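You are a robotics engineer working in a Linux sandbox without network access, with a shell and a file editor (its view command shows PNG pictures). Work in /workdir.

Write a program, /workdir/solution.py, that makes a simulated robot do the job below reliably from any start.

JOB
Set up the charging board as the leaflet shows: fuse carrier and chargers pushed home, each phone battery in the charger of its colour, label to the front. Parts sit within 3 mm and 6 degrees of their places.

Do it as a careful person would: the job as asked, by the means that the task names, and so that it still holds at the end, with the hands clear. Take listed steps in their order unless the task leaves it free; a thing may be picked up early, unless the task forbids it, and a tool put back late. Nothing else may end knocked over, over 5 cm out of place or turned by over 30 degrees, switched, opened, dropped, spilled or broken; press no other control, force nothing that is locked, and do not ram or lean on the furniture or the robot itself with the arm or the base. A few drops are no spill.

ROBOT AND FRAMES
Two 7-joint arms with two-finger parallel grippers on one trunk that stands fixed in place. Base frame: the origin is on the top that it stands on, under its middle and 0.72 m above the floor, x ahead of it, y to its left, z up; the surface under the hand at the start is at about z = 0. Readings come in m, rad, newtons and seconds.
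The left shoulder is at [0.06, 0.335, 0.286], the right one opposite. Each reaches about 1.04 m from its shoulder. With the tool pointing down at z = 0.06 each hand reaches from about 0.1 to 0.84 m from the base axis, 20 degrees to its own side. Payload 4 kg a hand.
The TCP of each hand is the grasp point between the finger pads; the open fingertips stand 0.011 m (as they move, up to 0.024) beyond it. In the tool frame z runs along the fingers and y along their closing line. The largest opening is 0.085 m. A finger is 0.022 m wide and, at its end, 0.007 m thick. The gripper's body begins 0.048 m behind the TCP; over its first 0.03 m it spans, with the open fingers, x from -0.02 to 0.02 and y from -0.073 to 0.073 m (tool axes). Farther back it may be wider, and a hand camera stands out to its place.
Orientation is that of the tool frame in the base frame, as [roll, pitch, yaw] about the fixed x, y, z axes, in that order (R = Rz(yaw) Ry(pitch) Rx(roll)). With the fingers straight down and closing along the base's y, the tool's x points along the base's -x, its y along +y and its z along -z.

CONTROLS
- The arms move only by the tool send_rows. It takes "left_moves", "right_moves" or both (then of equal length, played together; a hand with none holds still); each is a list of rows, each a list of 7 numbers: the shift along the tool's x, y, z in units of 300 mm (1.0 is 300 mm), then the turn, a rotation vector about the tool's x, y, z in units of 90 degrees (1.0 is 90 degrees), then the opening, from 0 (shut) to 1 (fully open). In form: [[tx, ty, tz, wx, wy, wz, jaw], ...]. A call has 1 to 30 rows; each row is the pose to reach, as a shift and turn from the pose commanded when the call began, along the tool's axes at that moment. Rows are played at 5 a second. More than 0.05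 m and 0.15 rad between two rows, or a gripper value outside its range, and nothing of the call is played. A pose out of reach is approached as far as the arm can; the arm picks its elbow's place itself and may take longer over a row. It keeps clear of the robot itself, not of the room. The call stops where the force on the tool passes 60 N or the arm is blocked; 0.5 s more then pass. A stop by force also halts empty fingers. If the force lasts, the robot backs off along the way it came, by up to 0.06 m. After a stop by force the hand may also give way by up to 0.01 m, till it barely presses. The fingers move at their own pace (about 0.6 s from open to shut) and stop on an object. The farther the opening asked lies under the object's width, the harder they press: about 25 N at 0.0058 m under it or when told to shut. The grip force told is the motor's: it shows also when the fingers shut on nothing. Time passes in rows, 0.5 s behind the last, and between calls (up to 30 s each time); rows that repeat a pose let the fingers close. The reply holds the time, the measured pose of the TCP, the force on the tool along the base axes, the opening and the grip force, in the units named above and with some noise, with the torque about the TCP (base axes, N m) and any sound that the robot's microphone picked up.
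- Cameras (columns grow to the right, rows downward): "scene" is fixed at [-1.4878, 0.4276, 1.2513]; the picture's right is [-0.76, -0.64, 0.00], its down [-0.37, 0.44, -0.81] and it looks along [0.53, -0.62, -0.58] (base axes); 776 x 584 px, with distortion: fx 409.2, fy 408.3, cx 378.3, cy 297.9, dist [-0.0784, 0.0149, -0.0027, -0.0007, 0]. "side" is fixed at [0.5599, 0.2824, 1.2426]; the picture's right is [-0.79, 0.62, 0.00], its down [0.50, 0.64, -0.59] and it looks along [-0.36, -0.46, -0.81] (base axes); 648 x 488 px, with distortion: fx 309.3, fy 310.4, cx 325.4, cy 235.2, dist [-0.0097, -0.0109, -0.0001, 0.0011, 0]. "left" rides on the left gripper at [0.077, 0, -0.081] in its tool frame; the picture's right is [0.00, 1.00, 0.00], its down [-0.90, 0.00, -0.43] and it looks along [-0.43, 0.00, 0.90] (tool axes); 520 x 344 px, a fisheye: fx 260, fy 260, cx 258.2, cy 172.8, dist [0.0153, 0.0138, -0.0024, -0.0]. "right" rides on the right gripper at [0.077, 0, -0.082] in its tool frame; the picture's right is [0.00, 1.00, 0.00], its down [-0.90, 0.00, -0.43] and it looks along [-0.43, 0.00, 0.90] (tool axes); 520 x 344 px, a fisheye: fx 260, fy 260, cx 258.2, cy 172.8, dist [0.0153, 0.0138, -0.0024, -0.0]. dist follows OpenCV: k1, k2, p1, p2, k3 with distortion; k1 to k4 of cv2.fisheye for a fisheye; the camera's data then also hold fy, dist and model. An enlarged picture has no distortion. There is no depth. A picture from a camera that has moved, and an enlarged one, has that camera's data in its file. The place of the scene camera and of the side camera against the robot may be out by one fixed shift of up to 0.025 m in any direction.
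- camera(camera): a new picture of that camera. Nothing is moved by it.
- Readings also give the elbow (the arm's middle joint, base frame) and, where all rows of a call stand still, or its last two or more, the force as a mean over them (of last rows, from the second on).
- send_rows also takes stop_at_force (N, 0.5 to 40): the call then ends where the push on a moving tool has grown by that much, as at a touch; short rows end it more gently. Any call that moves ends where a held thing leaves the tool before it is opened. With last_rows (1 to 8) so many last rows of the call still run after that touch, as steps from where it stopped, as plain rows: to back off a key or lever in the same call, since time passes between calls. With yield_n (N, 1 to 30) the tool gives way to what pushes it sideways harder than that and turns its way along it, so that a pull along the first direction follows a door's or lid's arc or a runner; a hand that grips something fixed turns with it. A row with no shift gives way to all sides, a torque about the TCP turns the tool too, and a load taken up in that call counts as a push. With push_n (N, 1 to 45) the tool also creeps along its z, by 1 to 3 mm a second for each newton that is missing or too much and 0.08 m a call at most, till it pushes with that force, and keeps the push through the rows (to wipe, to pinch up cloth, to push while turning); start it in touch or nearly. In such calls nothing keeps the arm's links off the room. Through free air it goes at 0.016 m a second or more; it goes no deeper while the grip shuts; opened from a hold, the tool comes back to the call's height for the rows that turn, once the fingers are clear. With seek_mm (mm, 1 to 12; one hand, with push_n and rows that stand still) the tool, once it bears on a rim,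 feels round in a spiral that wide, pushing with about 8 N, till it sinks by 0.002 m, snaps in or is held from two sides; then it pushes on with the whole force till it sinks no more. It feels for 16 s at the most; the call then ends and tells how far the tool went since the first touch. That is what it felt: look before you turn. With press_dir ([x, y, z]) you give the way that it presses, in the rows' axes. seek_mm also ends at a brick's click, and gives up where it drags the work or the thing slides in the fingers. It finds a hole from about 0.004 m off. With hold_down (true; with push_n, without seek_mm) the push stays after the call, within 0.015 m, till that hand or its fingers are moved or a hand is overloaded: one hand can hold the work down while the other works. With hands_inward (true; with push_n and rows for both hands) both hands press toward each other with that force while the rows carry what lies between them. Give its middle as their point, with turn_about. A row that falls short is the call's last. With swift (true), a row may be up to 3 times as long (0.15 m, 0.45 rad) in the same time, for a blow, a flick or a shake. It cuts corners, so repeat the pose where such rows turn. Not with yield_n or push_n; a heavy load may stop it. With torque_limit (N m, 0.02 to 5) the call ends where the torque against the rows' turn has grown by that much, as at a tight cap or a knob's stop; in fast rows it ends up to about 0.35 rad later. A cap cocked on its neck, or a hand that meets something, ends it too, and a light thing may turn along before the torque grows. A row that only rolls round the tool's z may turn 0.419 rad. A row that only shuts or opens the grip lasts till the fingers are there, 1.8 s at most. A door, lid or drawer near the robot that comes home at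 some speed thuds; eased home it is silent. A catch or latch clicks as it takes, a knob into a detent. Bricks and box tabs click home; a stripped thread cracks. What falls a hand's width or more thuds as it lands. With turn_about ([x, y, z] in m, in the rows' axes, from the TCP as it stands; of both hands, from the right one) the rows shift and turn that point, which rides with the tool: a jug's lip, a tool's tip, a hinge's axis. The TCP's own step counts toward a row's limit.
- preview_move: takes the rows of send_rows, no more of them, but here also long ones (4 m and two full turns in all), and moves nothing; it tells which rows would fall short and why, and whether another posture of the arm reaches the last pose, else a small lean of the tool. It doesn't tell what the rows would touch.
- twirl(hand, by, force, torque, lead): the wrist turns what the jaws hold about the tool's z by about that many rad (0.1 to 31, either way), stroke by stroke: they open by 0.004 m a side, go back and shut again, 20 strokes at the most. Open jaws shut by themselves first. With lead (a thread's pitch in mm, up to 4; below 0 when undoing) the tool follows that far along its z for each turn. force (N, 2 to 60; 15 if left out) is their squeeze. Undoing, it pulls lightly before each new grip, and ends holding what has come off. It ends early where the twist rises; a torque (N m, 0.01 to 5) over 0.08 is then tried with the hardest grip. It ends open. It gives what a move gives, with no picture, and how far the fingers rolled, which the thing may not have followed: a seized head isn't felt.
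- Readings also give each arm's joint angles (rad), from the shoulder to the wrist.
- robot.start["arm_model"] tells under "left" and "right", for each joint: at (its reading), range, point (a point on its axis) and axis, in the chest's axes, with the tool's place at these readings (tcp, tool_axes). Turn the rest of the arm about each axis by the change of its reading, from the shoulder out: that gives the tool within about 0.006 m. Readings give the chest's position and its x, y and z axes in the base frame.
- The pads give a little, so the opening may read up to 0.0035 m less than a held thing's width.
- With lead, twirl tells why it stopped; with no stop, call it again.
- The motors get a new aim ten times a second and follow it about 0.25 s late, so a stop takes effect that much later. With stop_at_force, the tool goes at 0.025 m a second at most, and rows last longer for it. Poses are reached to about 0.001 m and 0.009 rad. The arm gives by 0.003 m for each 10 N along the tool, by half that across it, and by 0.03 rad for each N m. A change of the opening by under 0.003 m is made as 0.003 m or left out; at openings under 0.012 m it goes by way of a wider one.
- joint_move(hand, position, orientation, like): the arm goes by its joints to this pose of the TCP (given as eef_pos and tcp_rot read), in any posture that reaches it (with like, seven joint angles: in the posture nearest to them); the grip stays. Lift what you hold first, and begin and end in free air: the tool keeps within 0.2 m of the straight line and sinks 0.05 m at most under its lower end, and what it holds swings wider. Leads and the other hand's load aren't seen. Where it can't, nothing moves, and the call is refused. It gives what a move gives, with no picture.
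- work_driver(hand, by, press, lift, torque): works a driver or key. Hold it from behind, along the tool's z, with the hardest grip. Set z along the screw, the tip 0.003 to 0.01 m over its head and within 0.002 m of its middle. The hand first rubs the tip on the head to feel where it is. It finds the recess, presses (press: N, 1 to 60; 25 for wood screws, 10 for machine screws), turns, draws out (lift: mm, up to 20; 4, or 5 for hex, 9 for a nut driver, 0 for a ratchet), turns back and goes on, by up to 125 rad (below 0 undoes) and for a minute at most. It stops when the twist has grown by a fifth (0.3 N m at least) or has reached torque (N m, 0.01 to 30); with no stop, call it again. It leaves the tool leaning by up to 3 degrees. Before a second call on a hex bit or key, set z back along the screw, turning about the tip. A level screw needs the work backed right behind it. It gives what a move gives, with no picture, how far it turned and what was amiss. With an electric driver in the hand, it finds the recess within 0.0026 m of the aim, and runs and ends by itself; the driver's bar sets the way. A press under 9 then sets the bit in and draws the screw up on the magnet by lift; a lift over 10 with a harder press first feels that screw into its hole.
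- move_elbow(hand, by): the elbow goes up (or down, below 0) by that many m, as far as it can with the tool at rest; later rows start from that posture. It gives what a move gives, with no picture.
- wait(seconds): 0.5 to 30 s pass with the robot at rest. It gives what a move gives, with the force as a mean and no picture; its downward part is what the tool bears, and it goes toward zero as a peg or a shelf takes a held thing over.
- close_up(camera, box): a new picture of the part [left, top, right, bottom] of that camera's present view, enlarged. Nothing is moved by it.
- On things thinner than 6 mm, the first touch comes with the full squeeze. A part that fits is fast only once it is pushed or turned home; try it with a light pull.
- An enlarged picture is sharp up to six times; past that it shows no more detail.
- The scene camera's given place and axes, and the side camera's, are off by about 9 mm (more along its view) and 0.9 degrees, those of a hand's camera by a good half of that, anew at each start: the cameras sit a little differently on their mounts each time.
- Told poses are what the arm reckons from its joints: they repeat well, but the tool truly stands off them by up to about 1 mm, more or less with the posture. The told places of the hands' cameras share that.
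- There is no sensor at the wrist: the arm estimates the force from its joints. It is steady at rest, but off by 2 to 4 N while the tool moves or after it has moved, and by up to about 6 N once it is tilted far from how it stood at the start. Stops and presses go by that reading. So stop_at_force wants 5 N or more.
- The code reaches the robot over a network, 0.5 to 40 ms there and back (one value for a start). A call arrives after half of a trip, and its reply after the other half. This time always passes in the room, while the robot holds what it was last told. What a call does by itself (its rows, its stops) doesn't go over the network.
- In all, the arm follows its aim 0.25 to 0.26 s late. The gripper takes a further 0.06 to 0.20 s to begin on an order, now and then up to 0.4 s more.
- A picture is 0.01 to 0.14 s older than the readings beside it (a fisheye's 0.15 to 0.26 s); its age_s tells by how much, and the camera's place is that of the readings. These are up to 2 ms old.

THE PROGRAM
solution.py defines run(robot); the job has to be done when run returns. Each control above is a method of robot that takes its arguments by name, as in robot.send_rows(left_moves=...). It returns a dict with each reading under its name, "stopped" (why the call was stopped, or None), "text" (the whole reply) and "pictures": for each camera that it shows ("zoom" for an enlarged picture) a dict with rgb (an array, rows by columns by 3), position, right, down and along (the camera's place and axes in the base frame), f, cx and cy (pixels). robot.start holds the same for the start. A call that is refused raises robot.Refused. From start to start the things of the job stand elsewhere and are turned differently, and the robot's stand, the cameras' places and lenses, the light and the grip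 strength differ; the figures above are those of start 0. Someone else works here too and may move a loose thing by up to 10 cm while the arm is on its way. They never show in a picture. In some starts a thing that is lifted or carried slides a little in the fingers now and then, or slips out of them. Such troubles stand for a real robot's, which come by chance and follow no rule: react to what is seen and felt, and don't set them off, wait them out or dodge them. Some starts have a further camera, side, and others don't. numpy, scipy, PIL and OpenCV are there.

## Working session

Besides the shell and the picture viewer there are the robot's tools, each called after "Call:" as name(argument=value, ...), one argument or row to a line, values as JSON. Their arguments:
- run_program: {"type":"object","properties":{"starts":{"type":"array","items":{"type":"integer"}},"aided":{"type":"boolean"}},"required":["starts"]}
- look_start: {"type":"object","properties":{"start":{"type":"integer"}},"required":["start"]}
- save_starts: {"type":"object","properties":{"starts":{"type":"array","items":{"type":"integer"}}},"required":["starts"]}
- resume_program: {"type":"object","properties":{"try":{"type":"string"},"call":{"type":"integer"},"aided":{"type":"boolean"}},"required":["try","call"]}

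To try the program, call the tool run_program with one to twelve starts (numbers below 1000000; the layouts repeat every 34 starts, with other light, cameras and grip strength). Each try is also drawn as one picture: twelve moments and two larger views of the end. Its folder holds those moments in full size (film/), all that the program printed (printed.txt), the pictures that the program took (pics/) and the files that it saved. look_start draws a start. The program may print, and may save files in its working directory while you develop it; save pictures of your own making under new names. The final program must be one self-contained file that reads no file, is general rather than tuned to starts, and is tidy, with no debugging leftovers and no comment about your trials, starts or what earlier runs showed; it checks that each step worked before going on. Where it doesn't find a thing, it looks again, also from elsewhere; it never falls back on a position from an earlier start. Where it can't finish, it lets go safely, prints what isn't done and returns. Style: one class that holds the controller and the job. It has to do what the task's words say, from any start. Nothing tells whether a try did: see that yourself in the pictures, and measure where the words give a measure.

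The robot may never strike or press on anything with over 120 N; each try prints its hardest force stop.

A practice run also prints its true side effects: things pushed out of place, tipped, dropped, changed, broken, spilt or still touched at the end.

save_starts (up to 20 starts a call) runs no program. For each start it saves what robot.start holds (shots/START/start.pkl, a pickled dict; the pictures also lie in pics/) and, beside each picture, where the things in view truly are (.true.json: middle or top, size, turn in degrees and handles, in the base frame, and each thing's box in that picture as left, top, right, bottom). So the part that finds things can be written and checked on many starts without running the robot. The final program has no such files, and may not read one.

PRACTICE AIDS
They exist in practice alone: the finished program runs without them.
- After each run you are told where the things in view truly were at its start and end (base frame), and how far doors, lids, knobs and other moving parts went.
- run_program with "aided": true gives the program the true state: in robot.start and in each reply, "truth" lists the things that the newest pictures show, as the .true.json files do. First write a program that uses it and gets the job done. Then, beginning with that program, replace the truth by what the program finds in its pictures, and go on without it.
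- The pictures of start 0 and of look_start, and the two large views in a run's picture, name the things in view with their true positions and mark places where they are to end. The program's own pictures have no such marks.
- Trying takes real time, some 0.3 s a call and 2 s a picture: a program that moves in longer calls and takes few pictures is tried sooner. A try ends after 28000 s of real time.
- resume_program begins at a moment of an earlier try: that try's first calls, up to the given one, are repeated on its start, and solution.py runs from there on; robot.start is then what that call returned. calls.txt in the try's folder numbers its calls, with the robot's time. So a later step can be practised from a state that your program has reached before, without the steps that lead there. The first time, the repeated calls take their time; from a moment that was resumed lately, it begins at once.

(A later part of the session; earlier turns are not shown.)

```bash
cd /workdir && sed -n 830,1225p dev/main.py
```

```text
                   key=lambda pose: max(1, posture(self.hand, pose)[1]) + pose[2, 3])
        self.travel(goal, OPEN)
        return self.snap(point, radius)

    def find_strip(self):
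        """Finds the strip by its holes, looking from straight before it in the end."""
        height = self.floor + STRIP_HEIGHT
        for x, y in product((0.45, 0.35, 0.55), (0, -0.15, 0.15)):
            place = np.array([x, y, height])
            for _ in range(3):
                votes, strip = match_strip(self.look(place, (-0.1, 0, 0.3), 0.23), height)
                if votes < 6:
                    break
                if votes > 10 and norm((strip[:3, 3] - place)[:2]) < 0.04:
                    return strip
                place = np.r_[strip[:2, 3], height]
        raise RuntimeError('the strip is not to be seen')

    def calibrate(self):
        """Measures the strip, and how this hand's camera sits, from pictures at many angles."""
        side, camera = SIDES[self.hand], self.cameras[self.hand]
        stations = [(0.03, 0.25, 0, 0, 0), (-0.04, 0.18, 0, 0.4, 0), (0.1, 0.18, -0.5, 0, 0),
                    (0, 0.18, 0.45, -0.3, 0), (0.03, 0.18, 0, -0.5, 1.5), (0.07, 0.19, 0, 0, 3),
                    (0, 0.19, 0, 0, 1.5), (0.1, 0.18, 0, 0, 0)]
        for further in (1, 1.2, 1.4):
            strip, views = self.find_strip(), []
            for along, distance, roll, pitch, yaw in stations:
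                rotation = turn(X * side * roll) @ turn(Y * pitch) @ turn(Z * side * yaw) @ DOWN
                offset = -rotation @ camera.mount[:3, 2] * distance * further
                views.append(self.look(carry(strip, Y * side * along), offset, distance / 2, rotation))
            try:
                error, self.strip = adjust(views, strip)
            except RuntimeError:
                continue
            camera.error, self.floor = camera.error @ error, self.strip[2, 3] - STRIP_HEIGHT
            self.ground = flat(self.strip, self.floor) @ np.array([
                box((0, 0, -62), (2000, 2000, 100)), box((-80, -20, -50), (340, 800, 100))])
            pixels = np.concatenate([view.rgb[::8, ::8].reshape(-1, 3) + 0.01 for view in views])
            camera.tint = np.median(pixels / pixels.mean(axis=1, keepdims=True), axis=0)
            return
        raise RuntimeError(f'the {self.hand} camera could not be measured against the strip')

    def read_leaflet(self):
        """Reads which charger goes into which socket from the leaflet behind the strip."""
        for pitch, y in product((-0.5, -0.3), (-0.14, -0.06, -0.22, 0.04, 0.14)):
            place = carry(self.strip, (0.16, y, -0.01))
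            self.row = read_row(self.look(place, (-0.28, 0.04, 0.22), 0.13, turn(Y * pitch) @ DOWN))
            if self.row:
                return
        raise RuntimeError('the leaflet could not be read')

    def candidates(self, part, views, xs, ys):
        twin = [other.pose @ other.kind.solid for other in self.parts
                if other is not part and other.colour == part.colour and other.pose is not None]
        return likely_places(part, views, xs, ys, self.floor, np.reshape(twin, (-1, 4, 4)))

    def inspect(self, part, place, angle=0.0):
        """Looks for a part about a place from two sides, and measures it and its neighbours."""
        self.use_hand_near(place)
        heading = turn(Z * (angle + np.sign(place[1]) * 0.6 * ramp(abs(place[1]), 0.22, 0.45)))
        try:
            views = [self.look(place, heading @ [-0.09, side * 0.07, 0.18], 0.075, heading @ DOWN)
                     for side in np.array([1, -1]) * (1 if self.tool[1, 3] > place[1] else -1)]
        except self.robot.Refused:
            return False
        if part is self.fuse and place[2] < self.floor + 0.04:
            self.tube = find_tube(views, self.floor) or self.tube
        area, fits = np.arange(-0.07, 0.07, 0.003), []
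        for start in [place, *self.candidates(part, views, place[0] + area, place[1] + area)[:3]]:
            fits.append(recognise(part, views, start, self.things_near(start, part), self.ground))
            if fits[-1][0] > SURE:
                break
        score, pose = max(fits, key=lambda fit: fit[0])
        if score < RECOGNISED:
            return False
        part.pose = by_its_word(views, pose) if part is self.fuse else pose
        for other in self.parts:
            if not (other is part or other.done or other.pose is None) and apart(other.pose, pose)[0] < 0.06:
                self.remeasure(other, views, stiffness(other.pose, (2, 2, 1), (3, 3, 3)))
        return norm(pose[:3, 3] - place) < 0.04 or self.inspect(part, pose[:3, 3], angle)

    def search(self, parts):
        """Looks over the mat and about it for these parts, from ever other places, and then from close by."""
        views = []
        for x, aside, angle, farthest in ((0.36, 0, 0, 0.38), (0.48, 0, 0.4, 0.52), (0.28, 0.06, -0.4, 0.52)):
            for hand in sorted(SIDES, key=lambda hand: hand != self.hand):
                self.use(hand)
                views += [self.look(np.array([x, y * SIDES[hand], self.floor]), (-0.12, aside, 0.29), 0.2)
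                          for y in np.arange(farthest, 0, -0.14)]
            area = np.arange(0.14, 0.6, 0.005), np.arange(-farthest - 0.1, farthest + 0.1, 0.005)
            parts = [part for part in parts if not any(
                self.inspect(part, place, angle) for place in self.candidates(part, views, *area))]
            if not parts:
                return
        raise RuntimeError(f'not to be seen: {", ".join(part.name for part in parts)}')

    def remeasure(self, part, views, hold, least=GLIMPSED):
        """Corrects a part's pose by these pictures. Tells whether it is still about there."""
        others = np.r_[self.things_near(part.pose[:3, 3], part), self.carried()]
        score, pose = refine(part, views, part.pose, FINE, others, hold)
        there = score > least and apart(pose, part.pose)[0] < 6 * MM
        if there:
            part.pose = pose
        return there

    def locate(self, part):
        """Measures a part where it was last, or else finds it anew."""
        place = part.guess if part.pose is None else part.pose[:3, 3]
        if place is None or not (self.inspect(part, place) or self.inspect(part, place, 0.4)):
            part.pose = None
            self.search([part])

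    def note_stands(self):
        """Adds the rails, the battery holders and the fuse carrier's tube to what is in the way."""
        self.stands = [flat(part.pose, self.floor) @ box((0, 0, 6), (16, 44, 12))
                       for part in self.batteries if part.pose[2, 2] > 0.95]
        places = np.array([part.pose[:3, 3] for part in self.chargers])
        lines = [(part.pose, carry(inv(part.pose), places) / MM) for part in self.chargers]
        line, local = max(lines, key=lambda line: np.sum(np.abs(line[1][:, 0]) < 4))
        along = local[np.abs(local[:, 0]) < 4, 1]
        length = np.ptp(along) + 60 + 140 * (len(places) - len(along))
        middle = (along.min() + along.max()) / 2
        self.stands += [flat(line, self.floor) @ box((x, middle, 12.5), (6, length, 25))
                        for x in (-23, 23)]
        if self.fuse.pose[2, 2] > 0.9:
            self.tube = tuple(self.fuse.pose[:2, 3])

    def anchor(self, part):
        """The seated charger nearest to a part's seat, or None."""
        return min((charger for charger in self.chargers if charger.done), default=None,
                   key=lambda charger: apart(self.home(charger), self.home(part))[0])

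    def check_strip(self, part):
        """Measures the strip anew, by a seated charger or else by its holes."""
        anchor = self.anchor(part)
        if anchor:
            self.locate(anchor)
            strip = anchor.pose @ inv(self.home(anchor)) @ self.strip
        else:
            strip = self.find_strip()
        self.strip = flat(strip, self.strip[2, 3])
        for other in self.parts:
            if other.done:
                other.pose = self.home(other)

    # Planning.

    def best_move(self, part, hand, pose, targets):
        """The cheapest pinch that takes a part from a pose to one of the (target, added cost)."""
        leaflet = self.strip @ frame(turn(Y * 0.62), (0.11, 0, -0.06)) @ box((50, 0, 165), (100, 900, 330))
        obstacles = [np.r_[inv(at) @ np.r_[self.things_near(at[:3, 3], part, 0.14), [leaflet]],
                           part.kind.solid] for at in (pose, *(target for target, _ in targets))]
        options, best = pinches(part.kind, pose), SimpleNamespace(cost=WORST_COST, target=None)
        tools = np.reshape([pinch.tool for pinch in options], (-1, 4, 4))
        repeats = sum(norm(pose @ tools - tried, axis=(1, 2)) < 0.3 for tried in part.tried)
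        at_start = ([pinch.cost for pinch in options] + strain(hand, pose @ tools)
                    + 2 * DETOUR_COST * np.maximum(0, repeats - 1))
        costs = np.array([at_start + added + strain(hand, target @ tools) for target, added in targets])
        crowded = {}
        for goal, index in zip(*np.unravel_index(np.argsort(costs, axis=None), costs.shape)):
            pinch, cost = options[index], costs[goal, index]
            if cost >= best.cost:
                break
            openings = pinch.width + np.array([4.5, 8, 14]) * MM
            if index not in crowded:
                crowded[index] = crowding(pinch, openings, obstacles[0])
            if cost + crowded[index].min() < best.cost:
                from_above = SimpleNamespace(**{**vars(pinch), 'up': targets[goal][0][2, :3]})
                total = cost + crowded[index] + crowding(from_above, openings, obstacles[1 + goal]) / 2
                if total.min() < best.cost:
                    best = SimpleNamespace(**{**vars(pinch), 'cost': total.min()}, hand=hand, part=part,
                                           opening=openings[total.argmin()], target=targets[goal][0])
        return best

    def resting_places(self, part):
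        """Poses of a part lying on the freest spot of the mat before the strip."""
        things = self.things(part)[len(self.ground):]
        spots = [np.array([x, y, self.floor]) for x in np.arange(-0.17, -0.11, 0.02) + self.strip[0, 3]
                 for y in np.arange(-0.14, 0.14, 0.02)]
        spot = max(spots, key=lambda spot: gaps(frame(np.eye(3) * MM, spot)[None], things).min())
        poses = [frame(turn(Z * heading * np.pi / 4) @ righting(up), spot)
                 for up in AXES[:5 if part.kind is BATTERY else 4] for heading in range(8)]
        return [shifted(pose, Z * (self.floor - heights(pose @ part.kind.solid).min())) for pose in poses]

    def plan(self, part):
        """A move into the part's seat, or else to a place on the mat from which there is one."""
        home, count = self.home(part), part.kind.headings
        seats = [(home @ frame(turn(Z * 2 * np.pi * k / count)), DETOUR_COST * (k > 0))
                 for k in range(count)]
        hands, moves = sorted(SIDES, key=lambda hand: -SIDES[hand] * part.pose[1, 3]), []
        for resting, hand in product((False, True), hands):
            targets = seats
            if resting:
                targets = [(pose, self.best_move(part, hand, pose, seats).cost / 2 + DETOUR_COST)
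                           for pose in self.resting_places(part)]
            moves.append(self.best_move(part, hand, part.pose, targets))
            moves[-1].resting = resting
            if moves[-1].cost < FAIR_COST:
                break
        move = min(moves, key=lambda move: move.cost)
        if move.target is None:
            raise RuntimeError('the fingers cannot get at it')
        part.tried.append(part.pose @ move.tool)
        return move

    # Handling.

    def pick(self, move, trusting):
        part = move.part
        self.use(move.hand)
        up, goal = part.pose[:3, :3] @ move.up, part.pose @ move.tool
        depth = heights(part.pose @ part.kind.solid).max() - heights(goal @ gripper(move.width)).min()
        self.travel(shifted(goal, up * (depth + 15 * MM)), move.opening)
        view = self.snap(part.pose[:3, 3], 0.05)
        hold = stiffness(np.eye(4), (1, 1, 0.3), (0.5, 0.5, 1))
        if not (self.remeasure(part, [view], hold, part.kind.plain) or trusting):
            raise RuntimeError('it is no longer where it was')
        goal = part.pose @ move.tool
        self.feel(goal, up * (depth + 15 * MM))
        if apart(self.tool, goal)[0] > 2.5 * MM:
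            raise RuntimeError('something is in the way of the fingers')
        self.set_jaw(0)
        if not -4 * MM < self.width - move.width < 2.5 * MM:
            self.set_jaw(move.opening)
            raise RuntimeError('the fingers did not close on it')
        taken = inv(part.pose) @ self.tool
        move.tool = move.tool @ frame(place=(inv(move.tool) @ taken)[:3, 3] * [1, 0, 1])
        move.origin, move.width, part.held, part.pushed, self.load = part.pose, self.width, True, False, move
        self.glide(shifted(self.tool, up * 20 * MM), stride=0.008)

    def check_grip(self, view):
        """Measures how the load sits between the pads, where it may have slid."""
        move, tool = self.load, self.tool
        pose, downhill = tool @ inv(move.tool), unit(tool[2, 1] * tool[:3, 1] - Z)
        hold = stiffness(tool, (1.5, 0.3, 2), (0.5, 2, 0.5))
        pads = tool @ box((0, 0, fingertip(self.width) / MM - 20), (20, 1, 36))
        starts = [shifted(pose, downhill * slide * MM) for slide in range(0, 29, 4)]
        best, _ = refine(move.part, [view], pose, FINE[-2:], NOTHING, 4 * hold)
        best = max(GLIMPSED, best + 0.1)
        for start in starts:
            score, found = refine(move.part, [view], start, FINE, NOTHING, hold)
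            score -= 0.002 * apart(found, pose)[0] / MM
            if score > best and gaps(pads[None], found @ move.part.kind.solid).min() < 0:
                best, move.tool = score, inv(found) @ tool

    def gauge_grip(self, goal):
        """Sets the load on the rim of its seat, to feel how far it has slid down."""
        on_rim = shifted(goal, Z * self.load.part.kind.rim - 7 * MM * self.strip[:3, 0])
        self.lower(on_rim)
        self.load.tool = shifted(self.load.tool, Z * (self.tool[2, 3] - on_rim[2, 3]))
        self.lift_off()

    def check_seat(self, part, view):
        """Corrects the strip's place by its holes or a seated charger. Tells whether they were seen."""
        holes, pixels = match_holes(view, self.strip, 7 * MM, np.r_[self.things(), self.carried()])
        marks, anchor = carry(self.strip, holes), self.anchor(part)
        if part.host or len(holes) < 2:
            if not anchor:
                return False
            home = anchor.pose = self.home(anchor)
            if not self.remeasure(anchor, [view], stiffness(home, (2, 2, 2), (0.3, 0.3, 0.5))):
                return False
            slot = CHARGER.boxes[2, None, :3, 3]
            marks, pixels = carry(home, slot), project(view, carry(anchor.pose, slot))
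        shift = np.median(on_level(view, pixels, marks[0, 2]) - marks, axis=0)
        self.strip = shifted(self.strip, shift)
        return True

    def hover(self, target):
        goal = target @ self.load.tool
        self.travel(shifted(goal, Z * (self.ceiling() + self.overhang(goal) - goal[2, 3])))

    def insert(self, move, trusting):
        """Lowers the load into its seat as far as it goes freely, and pushes it if held from above."""
        part = move.part
        heading = inv(self.home(part)) @ move.target

        def height():
            return (self.tool @ inv(move.tool))[2, 3] - self.home(part)[2, 3]

        self.hover(move.target)
        for misses in range(4):
            if misses:
                self.gauge_grip(self.home(part) @ heading @ move.tool)
            view = self.snap(self.home(part)[:3, 3] + Z * height() / 2, 0.08)
            self.check_grip(view)
            if not (self.check_seat(part, view) or trusting):
                raise RuntimeError('its seat is not where it was')
            self.lower(self.home(part) @ heading @ move.tool)
            if misses and height() > part.kind.entry:
                self.push_down(9, 1, seek_mm=4)
            if height() < part.kind.entry:
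                break
            self.lift_off()
        else:
            raise RuntimeError('it does not enter its seat')
        if self.tool[2, 2] < -0.9 and apart(heading, np.eye(4))[1] < 0.1:
            self.push_down(part.kind.push)
            part.pushed = part.kind is BATTERY or 'snap' in self.state['text']
        self.release()

    def lay_down(self, target):
        self.hover(target)
        self.lower(target @ self.load.tool)
        self.release()

    def release(self):
        opening = self.load.opening
        self.forget_load()
        self.set_jaw(opening)
        self.lift_off()

    def press(self, part):
        """Presses a part home from above, with the fingers shut."""
        top = corners(part.pose @ part.kind.solid).reshape(-1, 3)
        spot = top[np.argsort(top[:, 2])[-4:]].mean(axis=0)
        goal = frame(self.strip[:3, :3] @ DOWN, spot + Z * fingertip(0))
        self.travel(shifted(goal, Z * 10 * MM), 0)
        self.feel(shifted(goal, -Z * part.kind.entry))
        self.push_down(1.2 * part.kind.push)
        self.lift_off()
        part.pushed = True

    def let_go(self):
        """Puts a load back where it was taken, or lowers it where it is, and lifts the hand clear."""
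        try:
            if self.load:
                self.lay_down(self.load.origin)
        except self.setbacks:
            if self.load:
                self.feel(shifted(self.tool, Z * (self.floor - self.tool[2, 3])))
                self.release()
        self.rise(self.ceiling() + self.overhang(self.tool))

    # The job.

    def fit(self, part):
        """Looks at a part and does what it still needs, until it is seen to be home."""
        part.done, setback = False, False
        for _ in range(ATTEMPTS):
            try:
                if setback:
                    self.let_go()
                    self.check_strip(part)
                self.locate(part)
                offset = inv(self.home(part)) @ part.pose
                aside, above, angle = norm(offset[:2, 3]), offset[2, 3], norm(turn_vector(offset))
                in_seat = aside < 3 * MM and above < part.kind.entry and angle < np.radians(6)
                if in_seat and part.pushed and above < 1.8 * MM:
                    part.done = True
                    return
                if in_seat:
                    self.press(part)
                elif part.pushed and not setback:
                    raise RuntimeError('it does not look seated')
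                else:
                    move = self.plan(part)
                    self.pick(move, trusting=setback)
                    if move.resting:
                        self.lay_down(move.target)
                    else:
                        self.insert(move, trusting=setback)
                setback = False
            except self.setbacks as trouble:
                print(f'{part.name}: {trouble}; looking again')
                setback = True
        raise RuntimeError(f'the {part.name} could not be fitted')

    def prepare(self):
        for self.hand in SIDES:
            self.swing_to(self.parking_place())
        self.calibrate()
        self.read_leaflet()
        self.use('left')
        self.calibrate()
        self.search([*self.chargers, *self.batteries, self.fuse])
        self.note_stands()

    def run(self):
        try:
            self.prepare()
            for part in self.parts + self.batteries:
                self.fit(part)
        except self.setbacks as trouble:
            print(f'Stopped: {trouble}')
        try:
            self.let_go()
            self.travel(self.parking_place(), OPEN)
        except self.setbacks as trouble:
            print(f'The {self.hand} hand is not parked: {trouble}')
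        left = [part.name for part in self.parts if not part.done]
        print(f'Not done: {", ".join(left)}' if left else 'The charging board is set up.')


def run(robot):
    BoardSetter(robot).run()
```

```bash
cd /workdir && cat dev/wrap.py dev/inj.py dev/build.sh dev/s.sh dev/c.sh dev/e dev/ed.py dev/off.py dev/drops.py; ls runs | tail -20
```

```text
# ---- development wrapper (not part of the final program)
import pickle, time, traceback, builtins
LOG = open('log.txt', 'w', buffering=1)
np.set_printoptions(precision=1, suppress=True, linewidth=200)
def log(*a): builtins.print(*a, file=LOG)
def print(*a): builtins.print(*a); log('PRINT', *a)
def brief(T):
    if T is None: return 'None'
    return '%s%s' % (T[:3, 3] * 1000, Rotation.from_matrix(T[:3, :3]).as_euler('xyz', degrees=True))
import warnings; warnings.simplefilter('ignore')
DEV = SimpleNamespace(n=0, calls=0, truth={}, depth=0, job=None)
class Spy:
    def __init__(s, r): s._r = r; s.start = r.start; s.Refused = r.Refused
    def __getattr__(s, name):
        def call(**kw):
            DEV.calls += 1
            r = getattr(s._r, name)(**kw)
            for t in r.get('truth') or []: DEV.truth[t['name']] = t
            if name in ('send_rows', 'joint_move'):
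                h = kw.get('hand') or ('left' if 'left_moves' in kw else 'right')
                ex = [l[:150] for l in r['text'].split('\n') if not l.startswith(('left_', 'right_', 'chest', 'clock', 'left joints', 'right joints'))]
                opt = {k: v for k, v in kw.items() if k in ('stop_at_force', 'push_n', 'seek_mm')}
                log('    .%d %.1f %s %s' % (DEV.calls, r['clock'], 'JM' if name == 'joint_move' else len(kw[h + '_moves']), h[0]), np.array(r[h + '_eef_pos']) * 1000, 'F', r[h + '_force'], 'w%.1f' % (r[h + '_grip_width'] * 1000), 'q', np.array(r[h + '_joint angles']), 'el%.2f' % r[h + '_elbow'][2], opt or '', ex or '')
            if name == 'preview_move' and 'fall short' in r['text']: log('    PREVIEW', r['text'][:200].replace('\n', ' '))
            return r
        return call
def truth(part):
    t = DEV.truth.get(part.name)
    return '' if not t else 'TRUE %s yaw %s tilt %s' % (np.array(t['centre']) * 1000, (t['yaw'] + 270) % 360 - 180, t['tilt'])
def centre(part, pose):
    c = corners(pose @ part.kind.solid).reshape(-1, 3); l = corners(part.kind.solid).reshape(-1, 3)
    return carry(pose, (l.min(0) + l.max(0)) / 2) * 1000
def trace(name, after=None):
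    f = getattr(BoardSetter, name)
    def g(self, *a, **k):
        t = time.process_time()
        try: r = f(self, *a, **k)
        except Exception as e:
            log('  %s FAILED %r' % (name, e)); raise
        log('  %s %.1fs' % (name, time.process_time() - t), after(self, r, *a) if after else '')
        return r
    setattr(BoardSetter, name, g)
def dump(self, v, *a):
    DEV.n += 1; v.id = DEV.n
    if CONFIG.get('dump', True):
        pickle.dump(dict(vars(v), rgb=(v.rgb * self.cameras[self.hand].tint * 255).round().astype(np.uint8), tint=self.cameras[self.hand].tint, layers={}, tool=self.tool, hand=self.hand, floor=self.floor, strip=self.strip, stands=self.stands, tube=self.tube, poses={p.name: p.pose for p in self.parts}, load=self.load and (self.load.part.name, self.load.tool), truth=dict(DEV.truth), point=a[0]), open('v%03d.pkl' % DEV.n, 'wb'))
    return 'v%03d' % DEV.n
trace('snap', dump)
trace('find_strip', lambda s, r: brief(r))
trace('calibrate', lambda s, r: 'error %s strip %s' % (brief(s.cameras[s.hand].error), brief(s.strip)))
trace('read_leaflet', lambda s, r: s.row)
trace('candidates', lambda s, r, p, *a: '%s %s' % (p.name, [(x * 1000).round().astype(int).tolist() for x in r]))
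trace('inspect', lambda s, r, p, *a: '%s %s %s c%s %s' % (p.name, r, brief(p.pose), centre(p, p.pose) if r else '', truth(p)))
trace('remeasure', lambda s, r, p, *a: '%s %s %.2f %s c%s %s' % (p.name, r, DEV.last, brief(p.pose), centre(p, p.pose), truth(p)))
trace('note_stands', lambda s, r: [(b[:3, 3] * 1000).round().tolist() for b in s.stands[5:]] + [s.tube])
trace('check_strip', lambda s, r, *a: brief(s.strip))
trace('plan', lambda s, m, p: '%s %s cost %.1f open %.1f rest %s grip %s target %s' % (p.name, m.hand, m.cost, m.opening * 1000, m.resting, brief(m.tool), brief(m.target)))
trace('pick', lambda s, r, m, *a: brief(m.tool))
trace('check_grip', lambda s, r, v: 'grip %s c%s %s' % (brief(s.load.tool), centre(s.load.part, s.tool @ inv(s.load.tool)), truth(s.load.part)))
trace('check_seat', lambda s, r, p, v: '%s home %s' % (r, brief(s.home(p))))
trace('gauge_grip', lambda s, r, g: brief(s.load.tool))
trace('insert'); trace('press'); trace('lay_down'); trace('let_go'); trace('search')
trace('fit', lambda s, r, p: 'DONE %s offset %s %s' % (p.name, brief(inv(s.home(p)) @ p.pose), truth(p)))
_refine, _recognise, _match = refine, recognise, match_strip
def refine(*a):
    r = _refine(*a); DEV.last = r[0]
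    if a[0].held: log('     inhand %.2f' % r[0], centre(a[0], r[1]))
    return r
def recognise(part, views, place, *a):
    r = _recognise(part, views, place, *a); log('     recognise', part.name, [v.id for v in views], place * 1000, '%.2f' % r[0], brief(r[1])); return r
def match_strip(*a):
    r = _match(*a); log('     votes %.1f' % r[0]); return r
def run(robot):
    job = DEV.job = BoardSetter(Spy(robot))
    if 'setup' in CONFIG: CONFIG['setup'](job)
    try: job.run()
    except Exception:
        log(traceback.format_exc()); builtins.print(traceback.format_exc()[-900:])
    log('CPU %.0f calls %d pictures %d' % (time.process_time(), DEV.calls, DEV.n))
CONFIG = {}
# fault injection for practice
def inject(job, plan):
    """plan: {part name: [event, ...]}, one event per pick"""
    pick = job.pick
    def faulty(move, trusting):
        pick(move, trusting)
        events = plan.get(move.part.name)
        if not events: return
        kind, arg = events.pop(0)
        log('  INJECT', move.part.name, kind, arg)
        if kind == 'belief':
            move.tool = shifted(move.tool, np.array(arg) * MM)
            check = job.check_grip
            def blind(view):
                if job.load is not move: job.check_grip = check; check(view)
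            job.check_grip = blind
        if kind == 'drop':
            x, y, z, tilt = arg
            goal = job.tool.copy(); goal[:3, 3] = x, y, z
            goal[:3, :3] = turn(np.array(tilt, float)) @ goal[:3, :3]
            job.travel(goal)
            load, job.load = job.load, None
            jaw = job.jaw; job.set_jaw(min(OPEN, job.width + 0.02)); job.stay(3); job.jaw = jaw
            job.load = load
            job.stay()
    job.pick = faulty
def skip(job, names):
    """only these parts are fitted"""
    fit = job.fit
    def some(part):
        if part.name in names: fit(part)
    job.fit = some
def random_drops(job, share=1.0, lift_share=0.65, seed=0):
    rng = np.random.default_rng(int(abs(job.robot.start['left_eef_pos'][0] * 1e4 + job.robot.start['right_eef_pos'][1] * 3e4)) + seed)
    pick, fit, dropped = job.pick, job.fit, set()
    def faulty(move, trusting):
        pick(move, trusting)
        if move.part.name in dropped: return
        dropped.add(move.part.name)
        if rng.random() > share: return
        start = job.tool; goal = move.target @ move.tool
        top = job.ceiling() + job.overhang(start)
        if rng.random() < lift_share:
            at = shifted(start, np.r_[rng.normal(0, 0.0015, 2), rng.uniform(0.15, 1) * (top - start[2, 3])]); job.glide(at)
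        else:
            s = rng.uniform(0.1, 1); path = between(shifted(start, Z * (top - start[2, 3])), shifted(goal, Z * (top - goal[2, 3])), 0.003)
            at = path[int(s * (len(path) - 1))]; job.travel(at)
        log('  INJECT drop', move.part.name, brief(at))
        load, job.load = job.load, None
        jaw = job.jaw; job.set_jaw(min(OPEN, job.width + 0.008)); job.stay(3); job.jaw = jaw
        job.load = load
        job.stay(4)
        raise RuntimeError('injected drop did not fall')
    def onward(part):
        try: fit(part)
        except RuntimeError as e:
            print('GAVE UP', e); job.let_go(); part.gave_up = True
    job.pick, job.fit = faulty, lambda part: None if hasattr(part, 'gave_up') else onward(part)
#!/bin/bash
# build.sh [extra.py]: dev solution = main + wrapper + extra
cd /workdir; cat dev/main.py dev/wrap.py $1 > solution.py
#!/bin/bash
# summary of a run
grep -E "${2:-plan|DONE|PRINT|FAILED|CPU}" /workdir/runs/$1/log.txt | sed 's/  */ /g' | cut -c1-${3:-200}
#!/bin/bash
# context before a pattern
grep -B${3:-8} -A${4:-0} -E "$2" /workdir/runs/$1/log.txt | grep -vE "inhand|snap 0|candidates" | sed 's/ q \[[^]]*\]//; s/  */ /g; s/stopped in row//; s/the force on the tool changed.*/force/; s/the . *tool went since the first touch//' | cut -c1-${5:-170}
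#!/bin/bash
# reads an edit script on stdin
( echo "import sys; sys.path.insert(0,'/workdir/dev')"; echo "from ed import *"; cat; echo; echo "save()" ) > /tmp/edit.py; python3 /tmp/edit.py
s=open('/workdir/dev/main.py').read()
def rep(a,b):
    global s
    assert s.count(a)==1,(s.count(a),a)
    s=s.replace(a,b)
def cut(a,b,new):
    global s
    assert s.count(a)==1,(s.count(a),a)
    i=s.index(a); j=s.index(b,i); s=s[:i]+new+s[j:]
def save(): open('/workdir/dev/main.py','w').write(s)
import sys,pickle,warnings,time; warnings.simplefilter('ignore')
sys.path.insert(0,'/workdir/dev')
import main as M
from main import *
from mont import mont
np.set_printoptions(precision=1,suppress=True,linewidth=200)
import functools
LYING = [turn(axis * np.pi / 2) for axis in (Y, -Y, X, -X)]
@functools.cache
def old_tint(run,hand):
    vs=[v for v in (V(run,n) for n in range(1,20)) if v.hand==hand]
    px=np.concatenate([v.rgb[::8,::8].reshape(-1,3)+0.01 for v in vs]); return np.median(px/px.mean(1,keepdims=True),axis=0)
def V(run,n):
    d=pickle.load(open(f'/workdir/runs/{run}/v{n:03d}.pkl','rb')); v=SimpleNamespace(**d); v.rgb=v.rgb.astype(np.float32)/255
    v.rgb/=v.tint if hasattr(v,'tint') else old_tint(run,v.hand) if n>19 else 1
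    v.rgb=v.rgb.clip(0,1); return v
def brief(T): return 'None' if T is None else '%s%s'%(T[:3,3]*1000,Rotation.from_matrix(T[:3,:3]).as_euler('xyz',degrees=True))
class Fake(BoardSetter):
    tool=property(lambda s:s._tool); width=property(lambda s:s._w)
def J(v,known=True):
    j=BoardSetter.__new__(BoardSetter); j.load=None; j.tube=getattr(v,'tube',None); j.strip,j.floor,j.stands=v.strip,v.floor,v.stands; j.row=['red','yellow','green','blue','orange']; j.hand=v.hand; j.ground=flat(v.strip,v.floor)@np.array([box((0,0,-62),(2000,2000,100)),box((-80,-20,-50),(340,800,100))]); j.__class__=Fake; j._tool=v.tool; j._w=0.085
    j.fuse=j.new_part('fuse carrier',FUSE,'black'); j.chargers=[j.new_part(f'{c} charger',CHARGER,c) for c in STEP_ORDER]
    j.batteries=[j.new_part(f'{h.colour} phone battery',BATTERY,h.colour,h) for h in j.chargers]; j.parts=[j.fuse,*j.chargers,*j.batteries]
    j.by={p.name:p for p in j.parts}
    if known:
        for p in j.parts: p.pose=v.poses[p.name]; p.done=p.pose is not None and apart(p.pose,j.home(p))[0]<0.003
    return j
def bgr(v): return np.ascontiguousarray((v.rgb[:,:,::-1].clip(0,1)*255).astype(np.uint8))
def draw(v,part,pose,others=np.empty((0,4,4)),crop=0.05,size=400):
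    im=bgr(v); c=project(v,pose[:3,3]); r=crop*v.f/((pose[:3,3]-v.eye[:3,3])@v.eye[:3,2]); k=size/2/r
    im=cv2.warpAffine(im,np.array([[k,0,size/2-k*c[0]],[0,k,size/2-k*c[1]]]),(size,size),flags=cv2.INTER_CUBIC)
    p,n,o=outline(part,pose,v,others)
    for q,oo in zip((project(v,p)-c)*k+size/2,o): cv2.circle(im,(int(round(q[0]*8)),int(round(q[1]*8))),10,(255,0,255) if oo else (255,255,0),-1,cv2.LINE_AA,3)
    return im
if __name__=='__main__':
    run,cols,size=sys.argv[1],int(sys.argv[2]),int(sys.argv[3]); ns=[int(a) for a in sys.argv[4:]]
    mont([bgr(V(run,n)) for n in ns],cols,size,names=[str(n) for n in ns])
import sys,re,glob,numpy as np
for d in sorted(sum((glob.glob('/workdir/runs/'+g) for g in sys.argv[1:]),[])):
    out='== '+d.split('/')[-1];cur=None;prev=''
    for l in open(d+'/log.txt'):
        l=l.strip()
        if l.startswith('INJECT'): cur=' '.join(l.split('[')[0].split()[2:]); out+='\n'+cur[:10]+':'; prev=''; continue
        if l.startswith('fit '): cur=None
        if cur is None:
            if l.startswith('PRINT'): out+='\n'+l
            continue
        s=''
        if l.startswith('inspect') and cur+' True' in l:
            m=re.search(r'c\[(.*?)\] TRUE \[(.*?)\] yaw (\S+) tilt (\S+)',l)
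            a,b=np.array(m[1].split(),float),np.array(m[2].split(),float); e=np.linalg.norm(a-b); s=' @%d,%d,%d/t%s'%(*b,m[4])+('(e%.0f)'%e if e>2.5 else '')
            if s[:10]==prev[:10] and s.split('/')[0]==prev.split('/')[0]: s=''
            else: prev=s
        elif l.startswith('plan') and 'cost' in l:
            m=re.search(r'(left|right) cost (\S+) open (\S+) rest (\S+)',l); s=' %s%s%.0f'%(m[1][0],'R' if m[4]=='True' else 'S',float(m[2]))
        elif l.startswith('PRINT') and 'slipped' not in l: s=' !'+l.split(': ')[-1][:14]
        elif l.startswith(('gauge','press','search')): s=' '+l[:5]
        out+=s
    print('\n'.join(x[:260] for x in out.split('\n') if len(x.split())>5 or '!' in x or x.startswith(('=','PR'))))
021_start26
021_start31
021_start9
022_start10
022_start12
022_start14
022_start16
022_start18
022_start4
023_start23
023_start30
024_start24
024_start27
024_start33
024_start5
025_start5
026_start28
026_start29
026_start32
026_start33
```

```bash
cd /workdir && python3 dev/drops.py '026_start3*'; dev/c.sh 026_start32 'did not close' 9 0 230 | head -60
```

```text
== 026_start32
red charge: @377,142,40/t79 lR12 @296,-80,39/t90 lS9 !the fingers di lS9 !the fingers di lS14 !the fingers di @297,-81,39/t90 lS14 !the fingers di @297,-82,39/t90 lS17 !the fingers di @298,-82,39/t90 lR12 !the fingers di @298,-83,39/t90 lR13 !the fingers di lR
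PRINT GAVE UP the red charger could not be fitted
orange cha: @374,112,48/t117 lR15 @351,-19,35/t90 rS14 !its seat is no @351,-18,35/t90 rS14 searc !orange charger @374,-11,37/t46 searc rS5 !something is i searc rS4 !something is i searc rS5 @460,-142,75/t0 press @460,-142,69/t0
blue charg: @353,-30,38/t154 searc rR17 @354,-24,39/t90 rS12 !the fingers di rS12 !the fingers di rS13 !the fingers di @354,-25,39/t90 rS13 !the fingers di @354,-24,39/t90 rS19 !the fingers di @355,-24,39/t90 rR14 !the fingers di @355,-25,39/t90 rR14 !the fing
PRINT GAVE UP the blue charger could not be fitted
red phone : @322,-351,39/t0 rS5 @467,120,89/t0
blue phone: @306,-247,41/t45 rS13 !it found no wa @306,-246,41/t44 rS8 !it found no wa @314,-246,43/t20 rS6 @468,-96,93/t35(e11) rS5 !something is i rS5 @467,-78,89/t0
green phon: @345,-468,3/t90 !the fingers ca rS16 @468,-10,111/t0 press
PRINT Not done: red charger, blue charger
== 026_start33
fuse carri: @499,-339,20/t90 searc rS15 @460,-196,67/t0 rS3 !it found no wa rS3 @460,-196,61/t0
yellow cha: @383,72,53/t126 searc lR16 @296,-79,39/t90 lS9 !the fingers di lS9 !the fingers di lS13 !the fingers di lS13 !the fingers di @348,-145,39/t90 lR13 @293,-76,39/t90 lS12 !it found no wa lS12 !it found no wa lS13 !the arm fell s lS13 !the arm fell s l
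PRINT GAVE UP the yellow charger could not be fitted
red charge: @379,124,48/t139 lR14 @355,-120,39/t90 lS14 @460,122,76/t0 press @460,122,69/t0
green char: @373,111,39/t90 rS14 !the fingers di rS14 !the fingers di rS15 @460,-11,75/t0 press @460,-11,73/t1 press @460,-11,69/t0
red phone : @439,36,89/t0 lS2 @468,121,111/t0
orange pho: @279,-344,15/t90 rR65 @350,-121,15/t90 lR21 @350,-119,15/t90 lR21 @350,-121,15/t90 lS23 gauge @454,-148,111/t180 rR18 @347,-121,29/t90 rS9 gauge @468,-143,111/t0 rS2 gauge @468,-142,111/t0 !it does not lo
green phon: @306,-414,46/t44 rR28 @351,-119,15/t90 rR19 @350,-121,15/t90 lR21 @350,-119,15/t90 rS22 gauge gauge @468,-11,111/t180 rR19 !it is no longe rR18 @350,-118,29/t90 rS14 @469,-10,111/t180 rR19 @350,-122,29/t90 rS10 @468,-11,111/t0 press
PRINT yellow phone battery: it does not look seated; looking again
PRINT yellow phone battery: it does not look seated; looking again
PRINT Not done: yellow charger
 plan 0.6s red charger left cost 9.1 open 55.9 rest False grip [19.7 0. 33.5][180. -30. 180.] target [459.7 121.8 73. ][0. 0. 0.2]
 .386 413.1 2 l [277.1 -8.6 174.7] F [0.1, 0.2, 0.4] w85.1 el0.65 
 .388 415.7 10 l [258.1 -80.3 174.9] F [-0.3, -1.4, 2.1] w56.0 el0.59 
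 .389 416.8 3 l [258.6 -80.7 131.6] F [-0.9, -0.9, 2.8] w56.0 el0.56 
 remeasure 0.0s red charger True 0.82 [292.6 -79.6 38.5][ 157.2 -89.7 -157. ] c[297.1 -79.6 38.5] TRUE [296. -80. 39.] yaw 0.0 tilt 90
 .392 421.5 9 l [259.3 -80. 56.9] F [0.3, -0.5, 2.9] w56.0 el0.50 {'stop_at_force': 8} 
 .393 423.0 1 l [259.3 -80. 57.3] F [0.4, -0.3, 2.9] w46.0 el0.50 
 .394 423.9 1 l [259.3 -79.9 57.2] F [0.5, -0.3, 2.8] w56.0 el0.50 
 pick FAILED RuntimeError('the fingers did not close on it')
PRINT red charger: the fingers did not close on it; looking again
--
 plan 0.6s red charger left cost 9.1 open 55.9 rest False grip [19.7 0. 33.5][180. -30. 180.] target [459.9 121.6 73. ][0. 0. 0.2]
 .413 445.7 2 l [ 278.3 -149.7 174.3] F [0.8, 0.7, 0.5] w85.1 el0.58 
 .415 448.2 10 l [259.2 -79.9 174.4] F [-0.3, -0.9, 2.3] w56.0 el0.59 
 .416 449.3 3 l [258.2 -80.9 131.7] F [0.0, -0.6, 3.2] w56.0 el0.56 
 remeasure 0.0s red charger True 0.85 [292.5 -79.9 38.6][ 144.4 -89.7 -144.1] c[297. -79.8 38.6] TRUE [296. -80. 39.] yaw 0.0 tilt 90
 .419 454.1 9 l [258.9 -80. 58.8] F [0.5, -2.5, 2.9] w56.0 el0.50 {'stop_at_force': 8} 
 .420 455.7 1 l [258.8 -80. 58.8] F [0.4, -2.7, 3.1] w46.0 el0.50 
 .421 456.6 1 l [258.8 -80. 58.7] F [0.4, -2.8, 2.9] w55.7 el0.50 
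 pick FAILED RuntimeError('the fingers did not close on it')
PRINT red charger: the fingers did not close on it; looking again
--
 .440 477.5 2 l [ 279.6 -149.7 161. ] F [0.0, 0.0, -1.0] w85.1 el0.57 
 .442 485.3 25 l [261. -87.4 160.3] F [-0.2, -0.9, 2.2] w56.4 el0.61 
 .443 487.0 4 l [258.9 -80.9 161. ] F [0.5, -0.8, 2.3] w56.4 el0.60 
 .444 488.1 3 l [258.8 -80.8 100.2] F [0.4, 0.1, 3.2] w56.4 el0.56 
 remeasure 0.0s red charger True 0.84 [292.2 -80.2 38. ][ 52.5 -89.7 -52.3] c[296.7 -80.2 38. ] TRUE [296. -80. 39.] yaw 0.0 tilt 90
 .447 491.6 6 l [259.5 -80.6 58.1] F [0.5, -0.9, 3.6] w56.4 el0.52 {'stop_at_force': 8} 
 .448 493.1 1 l [259.5 -80.6 58.3] F [0.6, -0.8, 3.5] w46.0 el0.52 
 .449 494.0 1 l [259.5 -80.6 58.3] F [0.7, -0.9, 3.4] w56.0 el0.52 
 pick FAILED RuntimeError('the fingers did not close on it')
PRINT red charger: the fingers did not close on it; looking again
--
 .469 523.9 2 l [ 278. -149.4 161.1] F [0.7, 0.5, 0.8] w85.1 el0.61 
 .471 531.0 25 l [261.1 -88.6 160.6] F [-0.3, -0.6, 2.2] w56.0 el0.61 
 .472 533.2 4 l [258.3 -81.1 161.3] F [0.5, -0.5, 2.5] w56.0 el0.60 
 .473 534.3 3 l [258.5 -80.6 100.3] F [0.0, -0.6, 2.3] w56.0 el0.55 
 remeasure 0.0s red charger True 0.80 [292.3 -80.8 38.2][ 92.3 -89.7 -92. ] c[296.8 -80.8 38.2] TRUE [297. -81. 39.] yaw 0.0 tilt 90
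 .476 538.6 6 l [259.4 -81.3 58.5] F [-0.9, -0.4, 3.0] w56.0 el0.52 {'stop_at_force': 8} 
 .477 540.7 1 l [259.4 -81.1 58.6] F [0.9, 0.8, 4.5] w46.0 el0.52 
 .478 541.6 1 l [258.9 -81.2 58.2] F [-0.1, 0.1, 3.3] w55.7 el0.52 
 pick FAILED RuntimeError('the fingers did not close on it')
PRINT red charger: the fingers did not close on it; looking again
--
 plan 0.6s red charger left cost 17.1 open 55.9 rest False grip [19.7 0. 33.5][180. -30. 180.] target [459.6 122. 73. ][0. 0. 0.3]
 .498 567.2 2 l [ 278.3 -150.3 174.7] F [-0.3, 1.4, -0.2] w85.1 el0.61 
 .500 569.7 10 l [259.7 -81.3 174.5] F [-1.0, -1.8, 2.3] w56.4 el0.60 
 .501 570.8 3 l [259.4 -82. 131.9] F [0.1, 0.4, 3.3] w56.4 el0.58 
 remeasure 0.0s red charger True 0.84 [293.3 -81.6 38.7][ 148.4 -89.7 -148.5] c[297.8 -81.7 38.7] TRUE [297. -82. 39.] yaw 0.0 tilt 90
 .504 575.6 9 l [259.5 -82.3 57.5] F [-1.6, 0.2, 2.7] w56.4 el0.52 {'stop_at_force': 8} 
 .505 577.2 1 l [259.3 -82.1 58.7] F [-1.6, 0.5, 5.3] w45.6 el0.52 
 .506 578.3 1 l [259.7 -81.5 58.2] F [-1.2, 0.1, 2.4] w56.0 el0.52 
 pick FAILED RuntimeError('the fingers did not close on it')
PRINT red charger: the fingers did not close on it; looking again
--
 inspect 3.1s red charger True [293.3 -82.5 38.2][ 115.3 -89.8 -115.1] c[297.8 -82.5 38.2] TRUE [298. -82. 39.] yaw 0.0 tilt 90
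 plan 24.2s red charger left cost 12.2 open 55.9 rest True grip [21.2 0. 18. ][ 0. -90. 0.] target [290.3 -80. 39. ][ 45. -90. 0.]
 .526 623.4 3 l [275. -82.1 134.2] F [-0.9, 0.4, 0.2] w56.0 el0.61 
 .527 624.3 2 l [274.8 -83. 102.7] F [-0.8, 0.3, 1.3] w56.0 el0.60 
 remeasure 0.0s red charger True 0.86 [293.5 -82.4 38.2][ 103.7 -89.9 -103.4] c[298. -82.4 38.2] TRUE [298. -82. 39.] yaw 0.0 tilt 90
```

```bash
cd /workdir && grep -B7 -E 'PRINT.*(no way|fell short)' runs/026_start33/log.txt | grep -vE "inhand|snap 0|candidates" | sed 's/  */ /g' | cut -c1-330 | head -70; echo; grep -B6 -E 'PRINT.*(no way|fell short)' runs/026_start32/log.txt | grep -vE "inhand|snap 0|candidates" | sed 's/  */ /g' | cut -c1-330 | head -30
```

```text
 .312 312.1 4 r [ 459.6 -195.7 94.5] F [0.2, -0.4, -1.4] w30.1 q [ 0.7 0.6 0.5 1.9 2.8 -0.8 0. ] el0.64 {'stop_at_force': 8} 
 .313 313.2 1 r [ 459.6 -195.6 94.7] F [0.2, -0.1, -0.9] w16.1 q [ 0.7 0.6 0.5 1.9 2.8 -0.8 0. ] el0.64 
 .314 314.6 4 r [ 459.4 -195.7 115.5] F [-0.1, -0.7, -1.8] w16.1 q [ 0.7 0.5 0.5 1.9 2.8 -0.8 -0. ] el0.64 
 pick 0.1s [ 0. 0.2 19.7][180. 0. -90.]
 .315 315.5 2 r [ 459.6 -195.6 142.2] F [0.5, -1.5, -1.3] w16.1 q [ 0.7 0.5 0.5 1.8 2.8 -0.9 -0. ] el0.65 
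 .316 316.8 4 r [ 459.7 -195.9 237.2] F [1.0, -0.4, -1.1] w16.1 q [ 0.7 0.4 0.6 1.7 2.9 -1.2 -0.1] el0.68 
 insert FAILED Refused('it found no way there; nothing moved')
PRINT fuse carrier: it found no way there; nothing moved; looking again
--
 inspect 3.0s yellow charger True [289.9 -79.3 38.1][-78.5 -89.1 123.9] c[293. -76.1 38.1] TRUE [293. -76. 39.] yaw 46.0 tilt 90
 plan 0.6s yellow charger left cost 11.8 open 55.9 rest False grip [21.3 0. 37.1][180. -30. 180.] target [459.7 55.3 72.7][ 0. 0. -0.1]
 .707 956.8 2 l [ 276.9 -151.1 153.4] F [-0.1, -0.5, -0.5] w85.3 q [ 1.5 0.7 0.6 1.5 2.7 -1.1 -0.8] el0.61 
 PREVIEW left hand would fall short: row 6, 7, 8, 9, 10, 11, 12, 13 (row 6: the arm would meet the robot's body; short by 0.006 m and 0.157 rad; no clear posture reaches the last pose from here; it does with t
 .709 958.1 4 l [ 276.8 -151.2 241.9] F [0.1, -0.4, -1.1] w56.1 q [ 1.5 0.6 0.6 1.3 2.8 -1.3 -0.9] el0.63 
 .711 968.7 JM l [399.8 380. 299.8] F [-0.1, -0.2, -0.2] w56.1 q [-1.1 0.3 -1.3 1.8 0.3 1.3 2.6] el0.69 
 pick FAILED Refused('it found no way there; nothing moved')
PRINT yellow charger: it found no way there; nothing moved; looking again
--
 inspect 3.1s yellow charger True [290. -79.4 37.7][-56.7 -89.1 102.1] c[293.1 -76.2 37.7] TRUE [293. -76. 39.] yaw 46.0 tilt 90
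 plan 0.6s yellow charger left cost 11.6 open 55.9 rest False grip [19.7 0. 37.1][180. -30. 180.] target [459.8 55.2 72.7][ 0. 0. -0.1]
 .725 983.3 2 l [ 276.3 -150.4 152.9] F [-1.1, 0.0, -1.2] w85.3 q [ 0.7 0.8 -0.9 1.4 0.7 1.2 1.5] el0.57 
 PREVIEW left hand would fall short: row 10, 11, 12, 13 (row 10: the arm would meet the other arm; short by 0.006 m and 0.157 rad; no clear posture reaches the last pose from here; it does with the tool turned
 .727 984.7 4 l [ 277.2 -151. 242.5] F [-0.2, 0.2, -0.5] w56.1 q [ 0.7 0.7 -0.9 1.3 0.6 1.4 1.6] el0.60 
 .729 990.0 JM l [400. 379.5 299.9] F [-0.5, -0.1, -0.5] w56.1 q [-1.1 0.3 -1.2 1.7 0.3 1.3 2.6] el0.69 
 pick FAILED Refused('it found no way there; nothing moved')
PRINT yellow charger: it found no way there; nothing moved; looking again
--
 recognise yellow charger [146, 147] [290. -79.4 37.7] 0.57 [289.7 -79.3 38.2][-69.6 -89. 115. ]
 inspect 3.0s yellow charger True [289.7 -79.3 38.2][-69.6 -89. 115. ] c[292.9 -76.1 38.2] TRUE [293. -76. 39.] yaw 46.0 tilt 90
 plan 0.6s yellow charger left cost 12.9 open 55.9 rest False grip [19.7 0. 26.3][180. 30. 0.] target [459.8 55.3 72.7][ 0. 0. -0.1]
 .743 1004.7 4 l [ 277.8 -150.7 242.3] F [0.4, 0.3, -1.0] w56.1 q [ 0.7 0.7 -0.9 1.3 0.6 1.4 1.6] el0.60 
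 .744 1016.7 JM l [271.2 -97.1 241.6] F [-4.5, 2.1, -0.3] w56.1 q [ 1.6 0.9 0.1 1.1 0.6 1.8 -2.3] el0.54 
 .745 1017.4 5 l [271. -96.9 238.6] F [-5.0, 2.2, -0.6] w56.1 q [ 1.6 0.9 0.1 1.1 0.6 1.8 -2.4] el0.54 ['left hand out of reach, approached as far as the arm can: row 1 (row 1: the arm would meet the other arm; short by 0.032 m and 0.0 rad)']
 pick FAILED RuntimeError('the arm fell short (None)')
PRINT yellow charger: the arm fell short (None); looking again
--
 recognise yellow charger [149, 150] [289.7 -79.3 38.2] 0.60 [289.8 -79.6 37.9][-67.2 -89.1 112.6]
 inspect 2.9s yellow charger True [289.8 -79.6 37.9][-67.2 -89.1 112.6] c[293. -76.4 37.8] TRUE [293. -76. 39.] yaw 46.0 tilt 90
 plan 0.6s yellow charger left cost 12.9 open 55.9 rest False grip [19.7 0. 26.3][180. 30. 0.] target [459.8 55.3 72.7][ 0. 0. -0.1]
 .758 1043.8 4 l [ 276.8 -151. 242.3] F [0.1, 0.4, -0.5] w56.1 q [ 0.8 0.6 -0.6 1.3 0.4 1.3 1.7] el0.62 
 .759 1056.2 JM l [271. -97.6 241.4] F [-4.8, 2.1, -0.4] w56.1 q [ 1.6 0.9 0.2 1.1 0.6 1.8 -2.3] el0.54 
 .760 1057.0 5 l [270.6 -97.4 239.4] F [-4.7, 2.3, -0.1] w56.1 q [ 1.6 0.9 0.2 1.1 0.6 1.8 -2.3] el0.54 ['left hand out of reach, approached as far as the arm can: row 1 (row 1: the arm would meet the other arm; short by 0.032 m and 0.0 rad)']
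 pick FAILED RuntimeError('the arm fell short (None)')
PRINT yellow charger: the arm fell short (None); looking again
--
 inspect 3.0s yellow charger True [289.8 -79.5 37.9][-71.8 -89.2 117.3] c[293. -76.3 37.9] TRUE [293. -76. 39.] yaw 46.0 tilt 90
 plan 0.6s yellow charger left cost 19.9 open 55.9 rest False grip [21.3 0. 37.1][180. -30. 180.] target [459.7 55.3 72.7][ 0. 0. -0.1]
 .773 1083.1 2 l [ 277.5 -150.6 153. ] F [-1.4, -0.5, -2.4] w85.3 q [ 0.8 0.7 -0.6 1.4 0.4 1.1 1.7] el0.60 
 PREVIEW left hand would fall short: row 9, 10, 11, 12, 13 (row 9: the arm would meet the other arm; short by 0.002 m and 0.052 rad; no clear posture reaches the last pose from here; it does with the tool turn
 .775 1084.5 4 l [ 276.4 -150.4 242.8] F [-0.8, 0.5, -1.8] w56.1 q [ 0.8 0.6 -0.6 1.3 0.4 1.3 1.7] el0.62 
 .777 1090.2 JM l [399.9 379.8 300.3] F [-0.6, 0.4, -1.2] w56.1 q [-1.1 0.3 -1.2 1.7 0.3 1.3 2.6] el0.69 
 pick FAILED Refused('it found no way there; nothing moved')
PRINT yellow charger: it found no way there; nothing moved; looking again

 .2163 3342.7 4 r [ 316.6 -246.8 84.7] F [0.1, 2.3, 1.3] w34.0 q [-0.5 0.7 -1.2 2.4 1. 0.8 1.8] el0.62 
 pick 0.1s [18.9 0. 26.1][180. -45. 180.]
 .2164 3344.2 5 r [ 316.1 -245.9 221.5] F [-0.1, 2.0, 0.1] w34.0 q [-0.9 0.5 -1.7 2.1 0.6 1.2 2.1] el0.66 
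 .2165 3345.5 4 r [ 316.3 -246.4 301.6] F [0.1, 1.5, 0.7] w34.0 q [-1.1 0.5 -1.9 1.9 0.5 1.4 2.2] el0.66 
 .2167 3347.8 JM r [ 400.1 -379.7 299.9] F [0.7, 2.0, 0.1] w34.0 q [-1.1 0.3 -1.3 1.7 0.3 1.3 2.6] el0.69 
 insert FAILED Refused('it found no way there; nothing moved')
PRINT blue phone battery: it found no way there; nothing moved; looking again
--
 .2199 3388.1 1 r [ 290.5 -240.4 57.1] F [-0.6, 2.1, 1.9] w5.5 q [-1.4 -1. -2.6 2.5 1.1 0.4 2.1] el0.53 
 .2200 3389.4 4 r [ 276.1 -240.4 71.1] F [0.3, 2.1, 1.5] w5.5 q [-1.4 -0.9 -2.6 2.5 1. 0.5 2.1] el0.55 
 pick 0.1s [ 0. 6. 23.7][180. -30. -90.]
 .2201 3390.9 5 r [ 276.9 -240.8 212.4] F [1.2, 1.6, 1.4] w5.5 q [-1.3 -0.3 -2.6 2.4 0.8 1. 2.6] el0.69 
 .2202 3392.2 4 r [ 277.4 -240.5 301.8] F [0.1, 1.6, 1.1] w5.5 q [-1.2 -0.1 -2.5 2.3 0.8 1.4 2.8] el0.71 
 insert FAILED Refused('it found no way there; nothing moved')
PRINT blue phone battery: it found no way there; nothing moved; looking again
```

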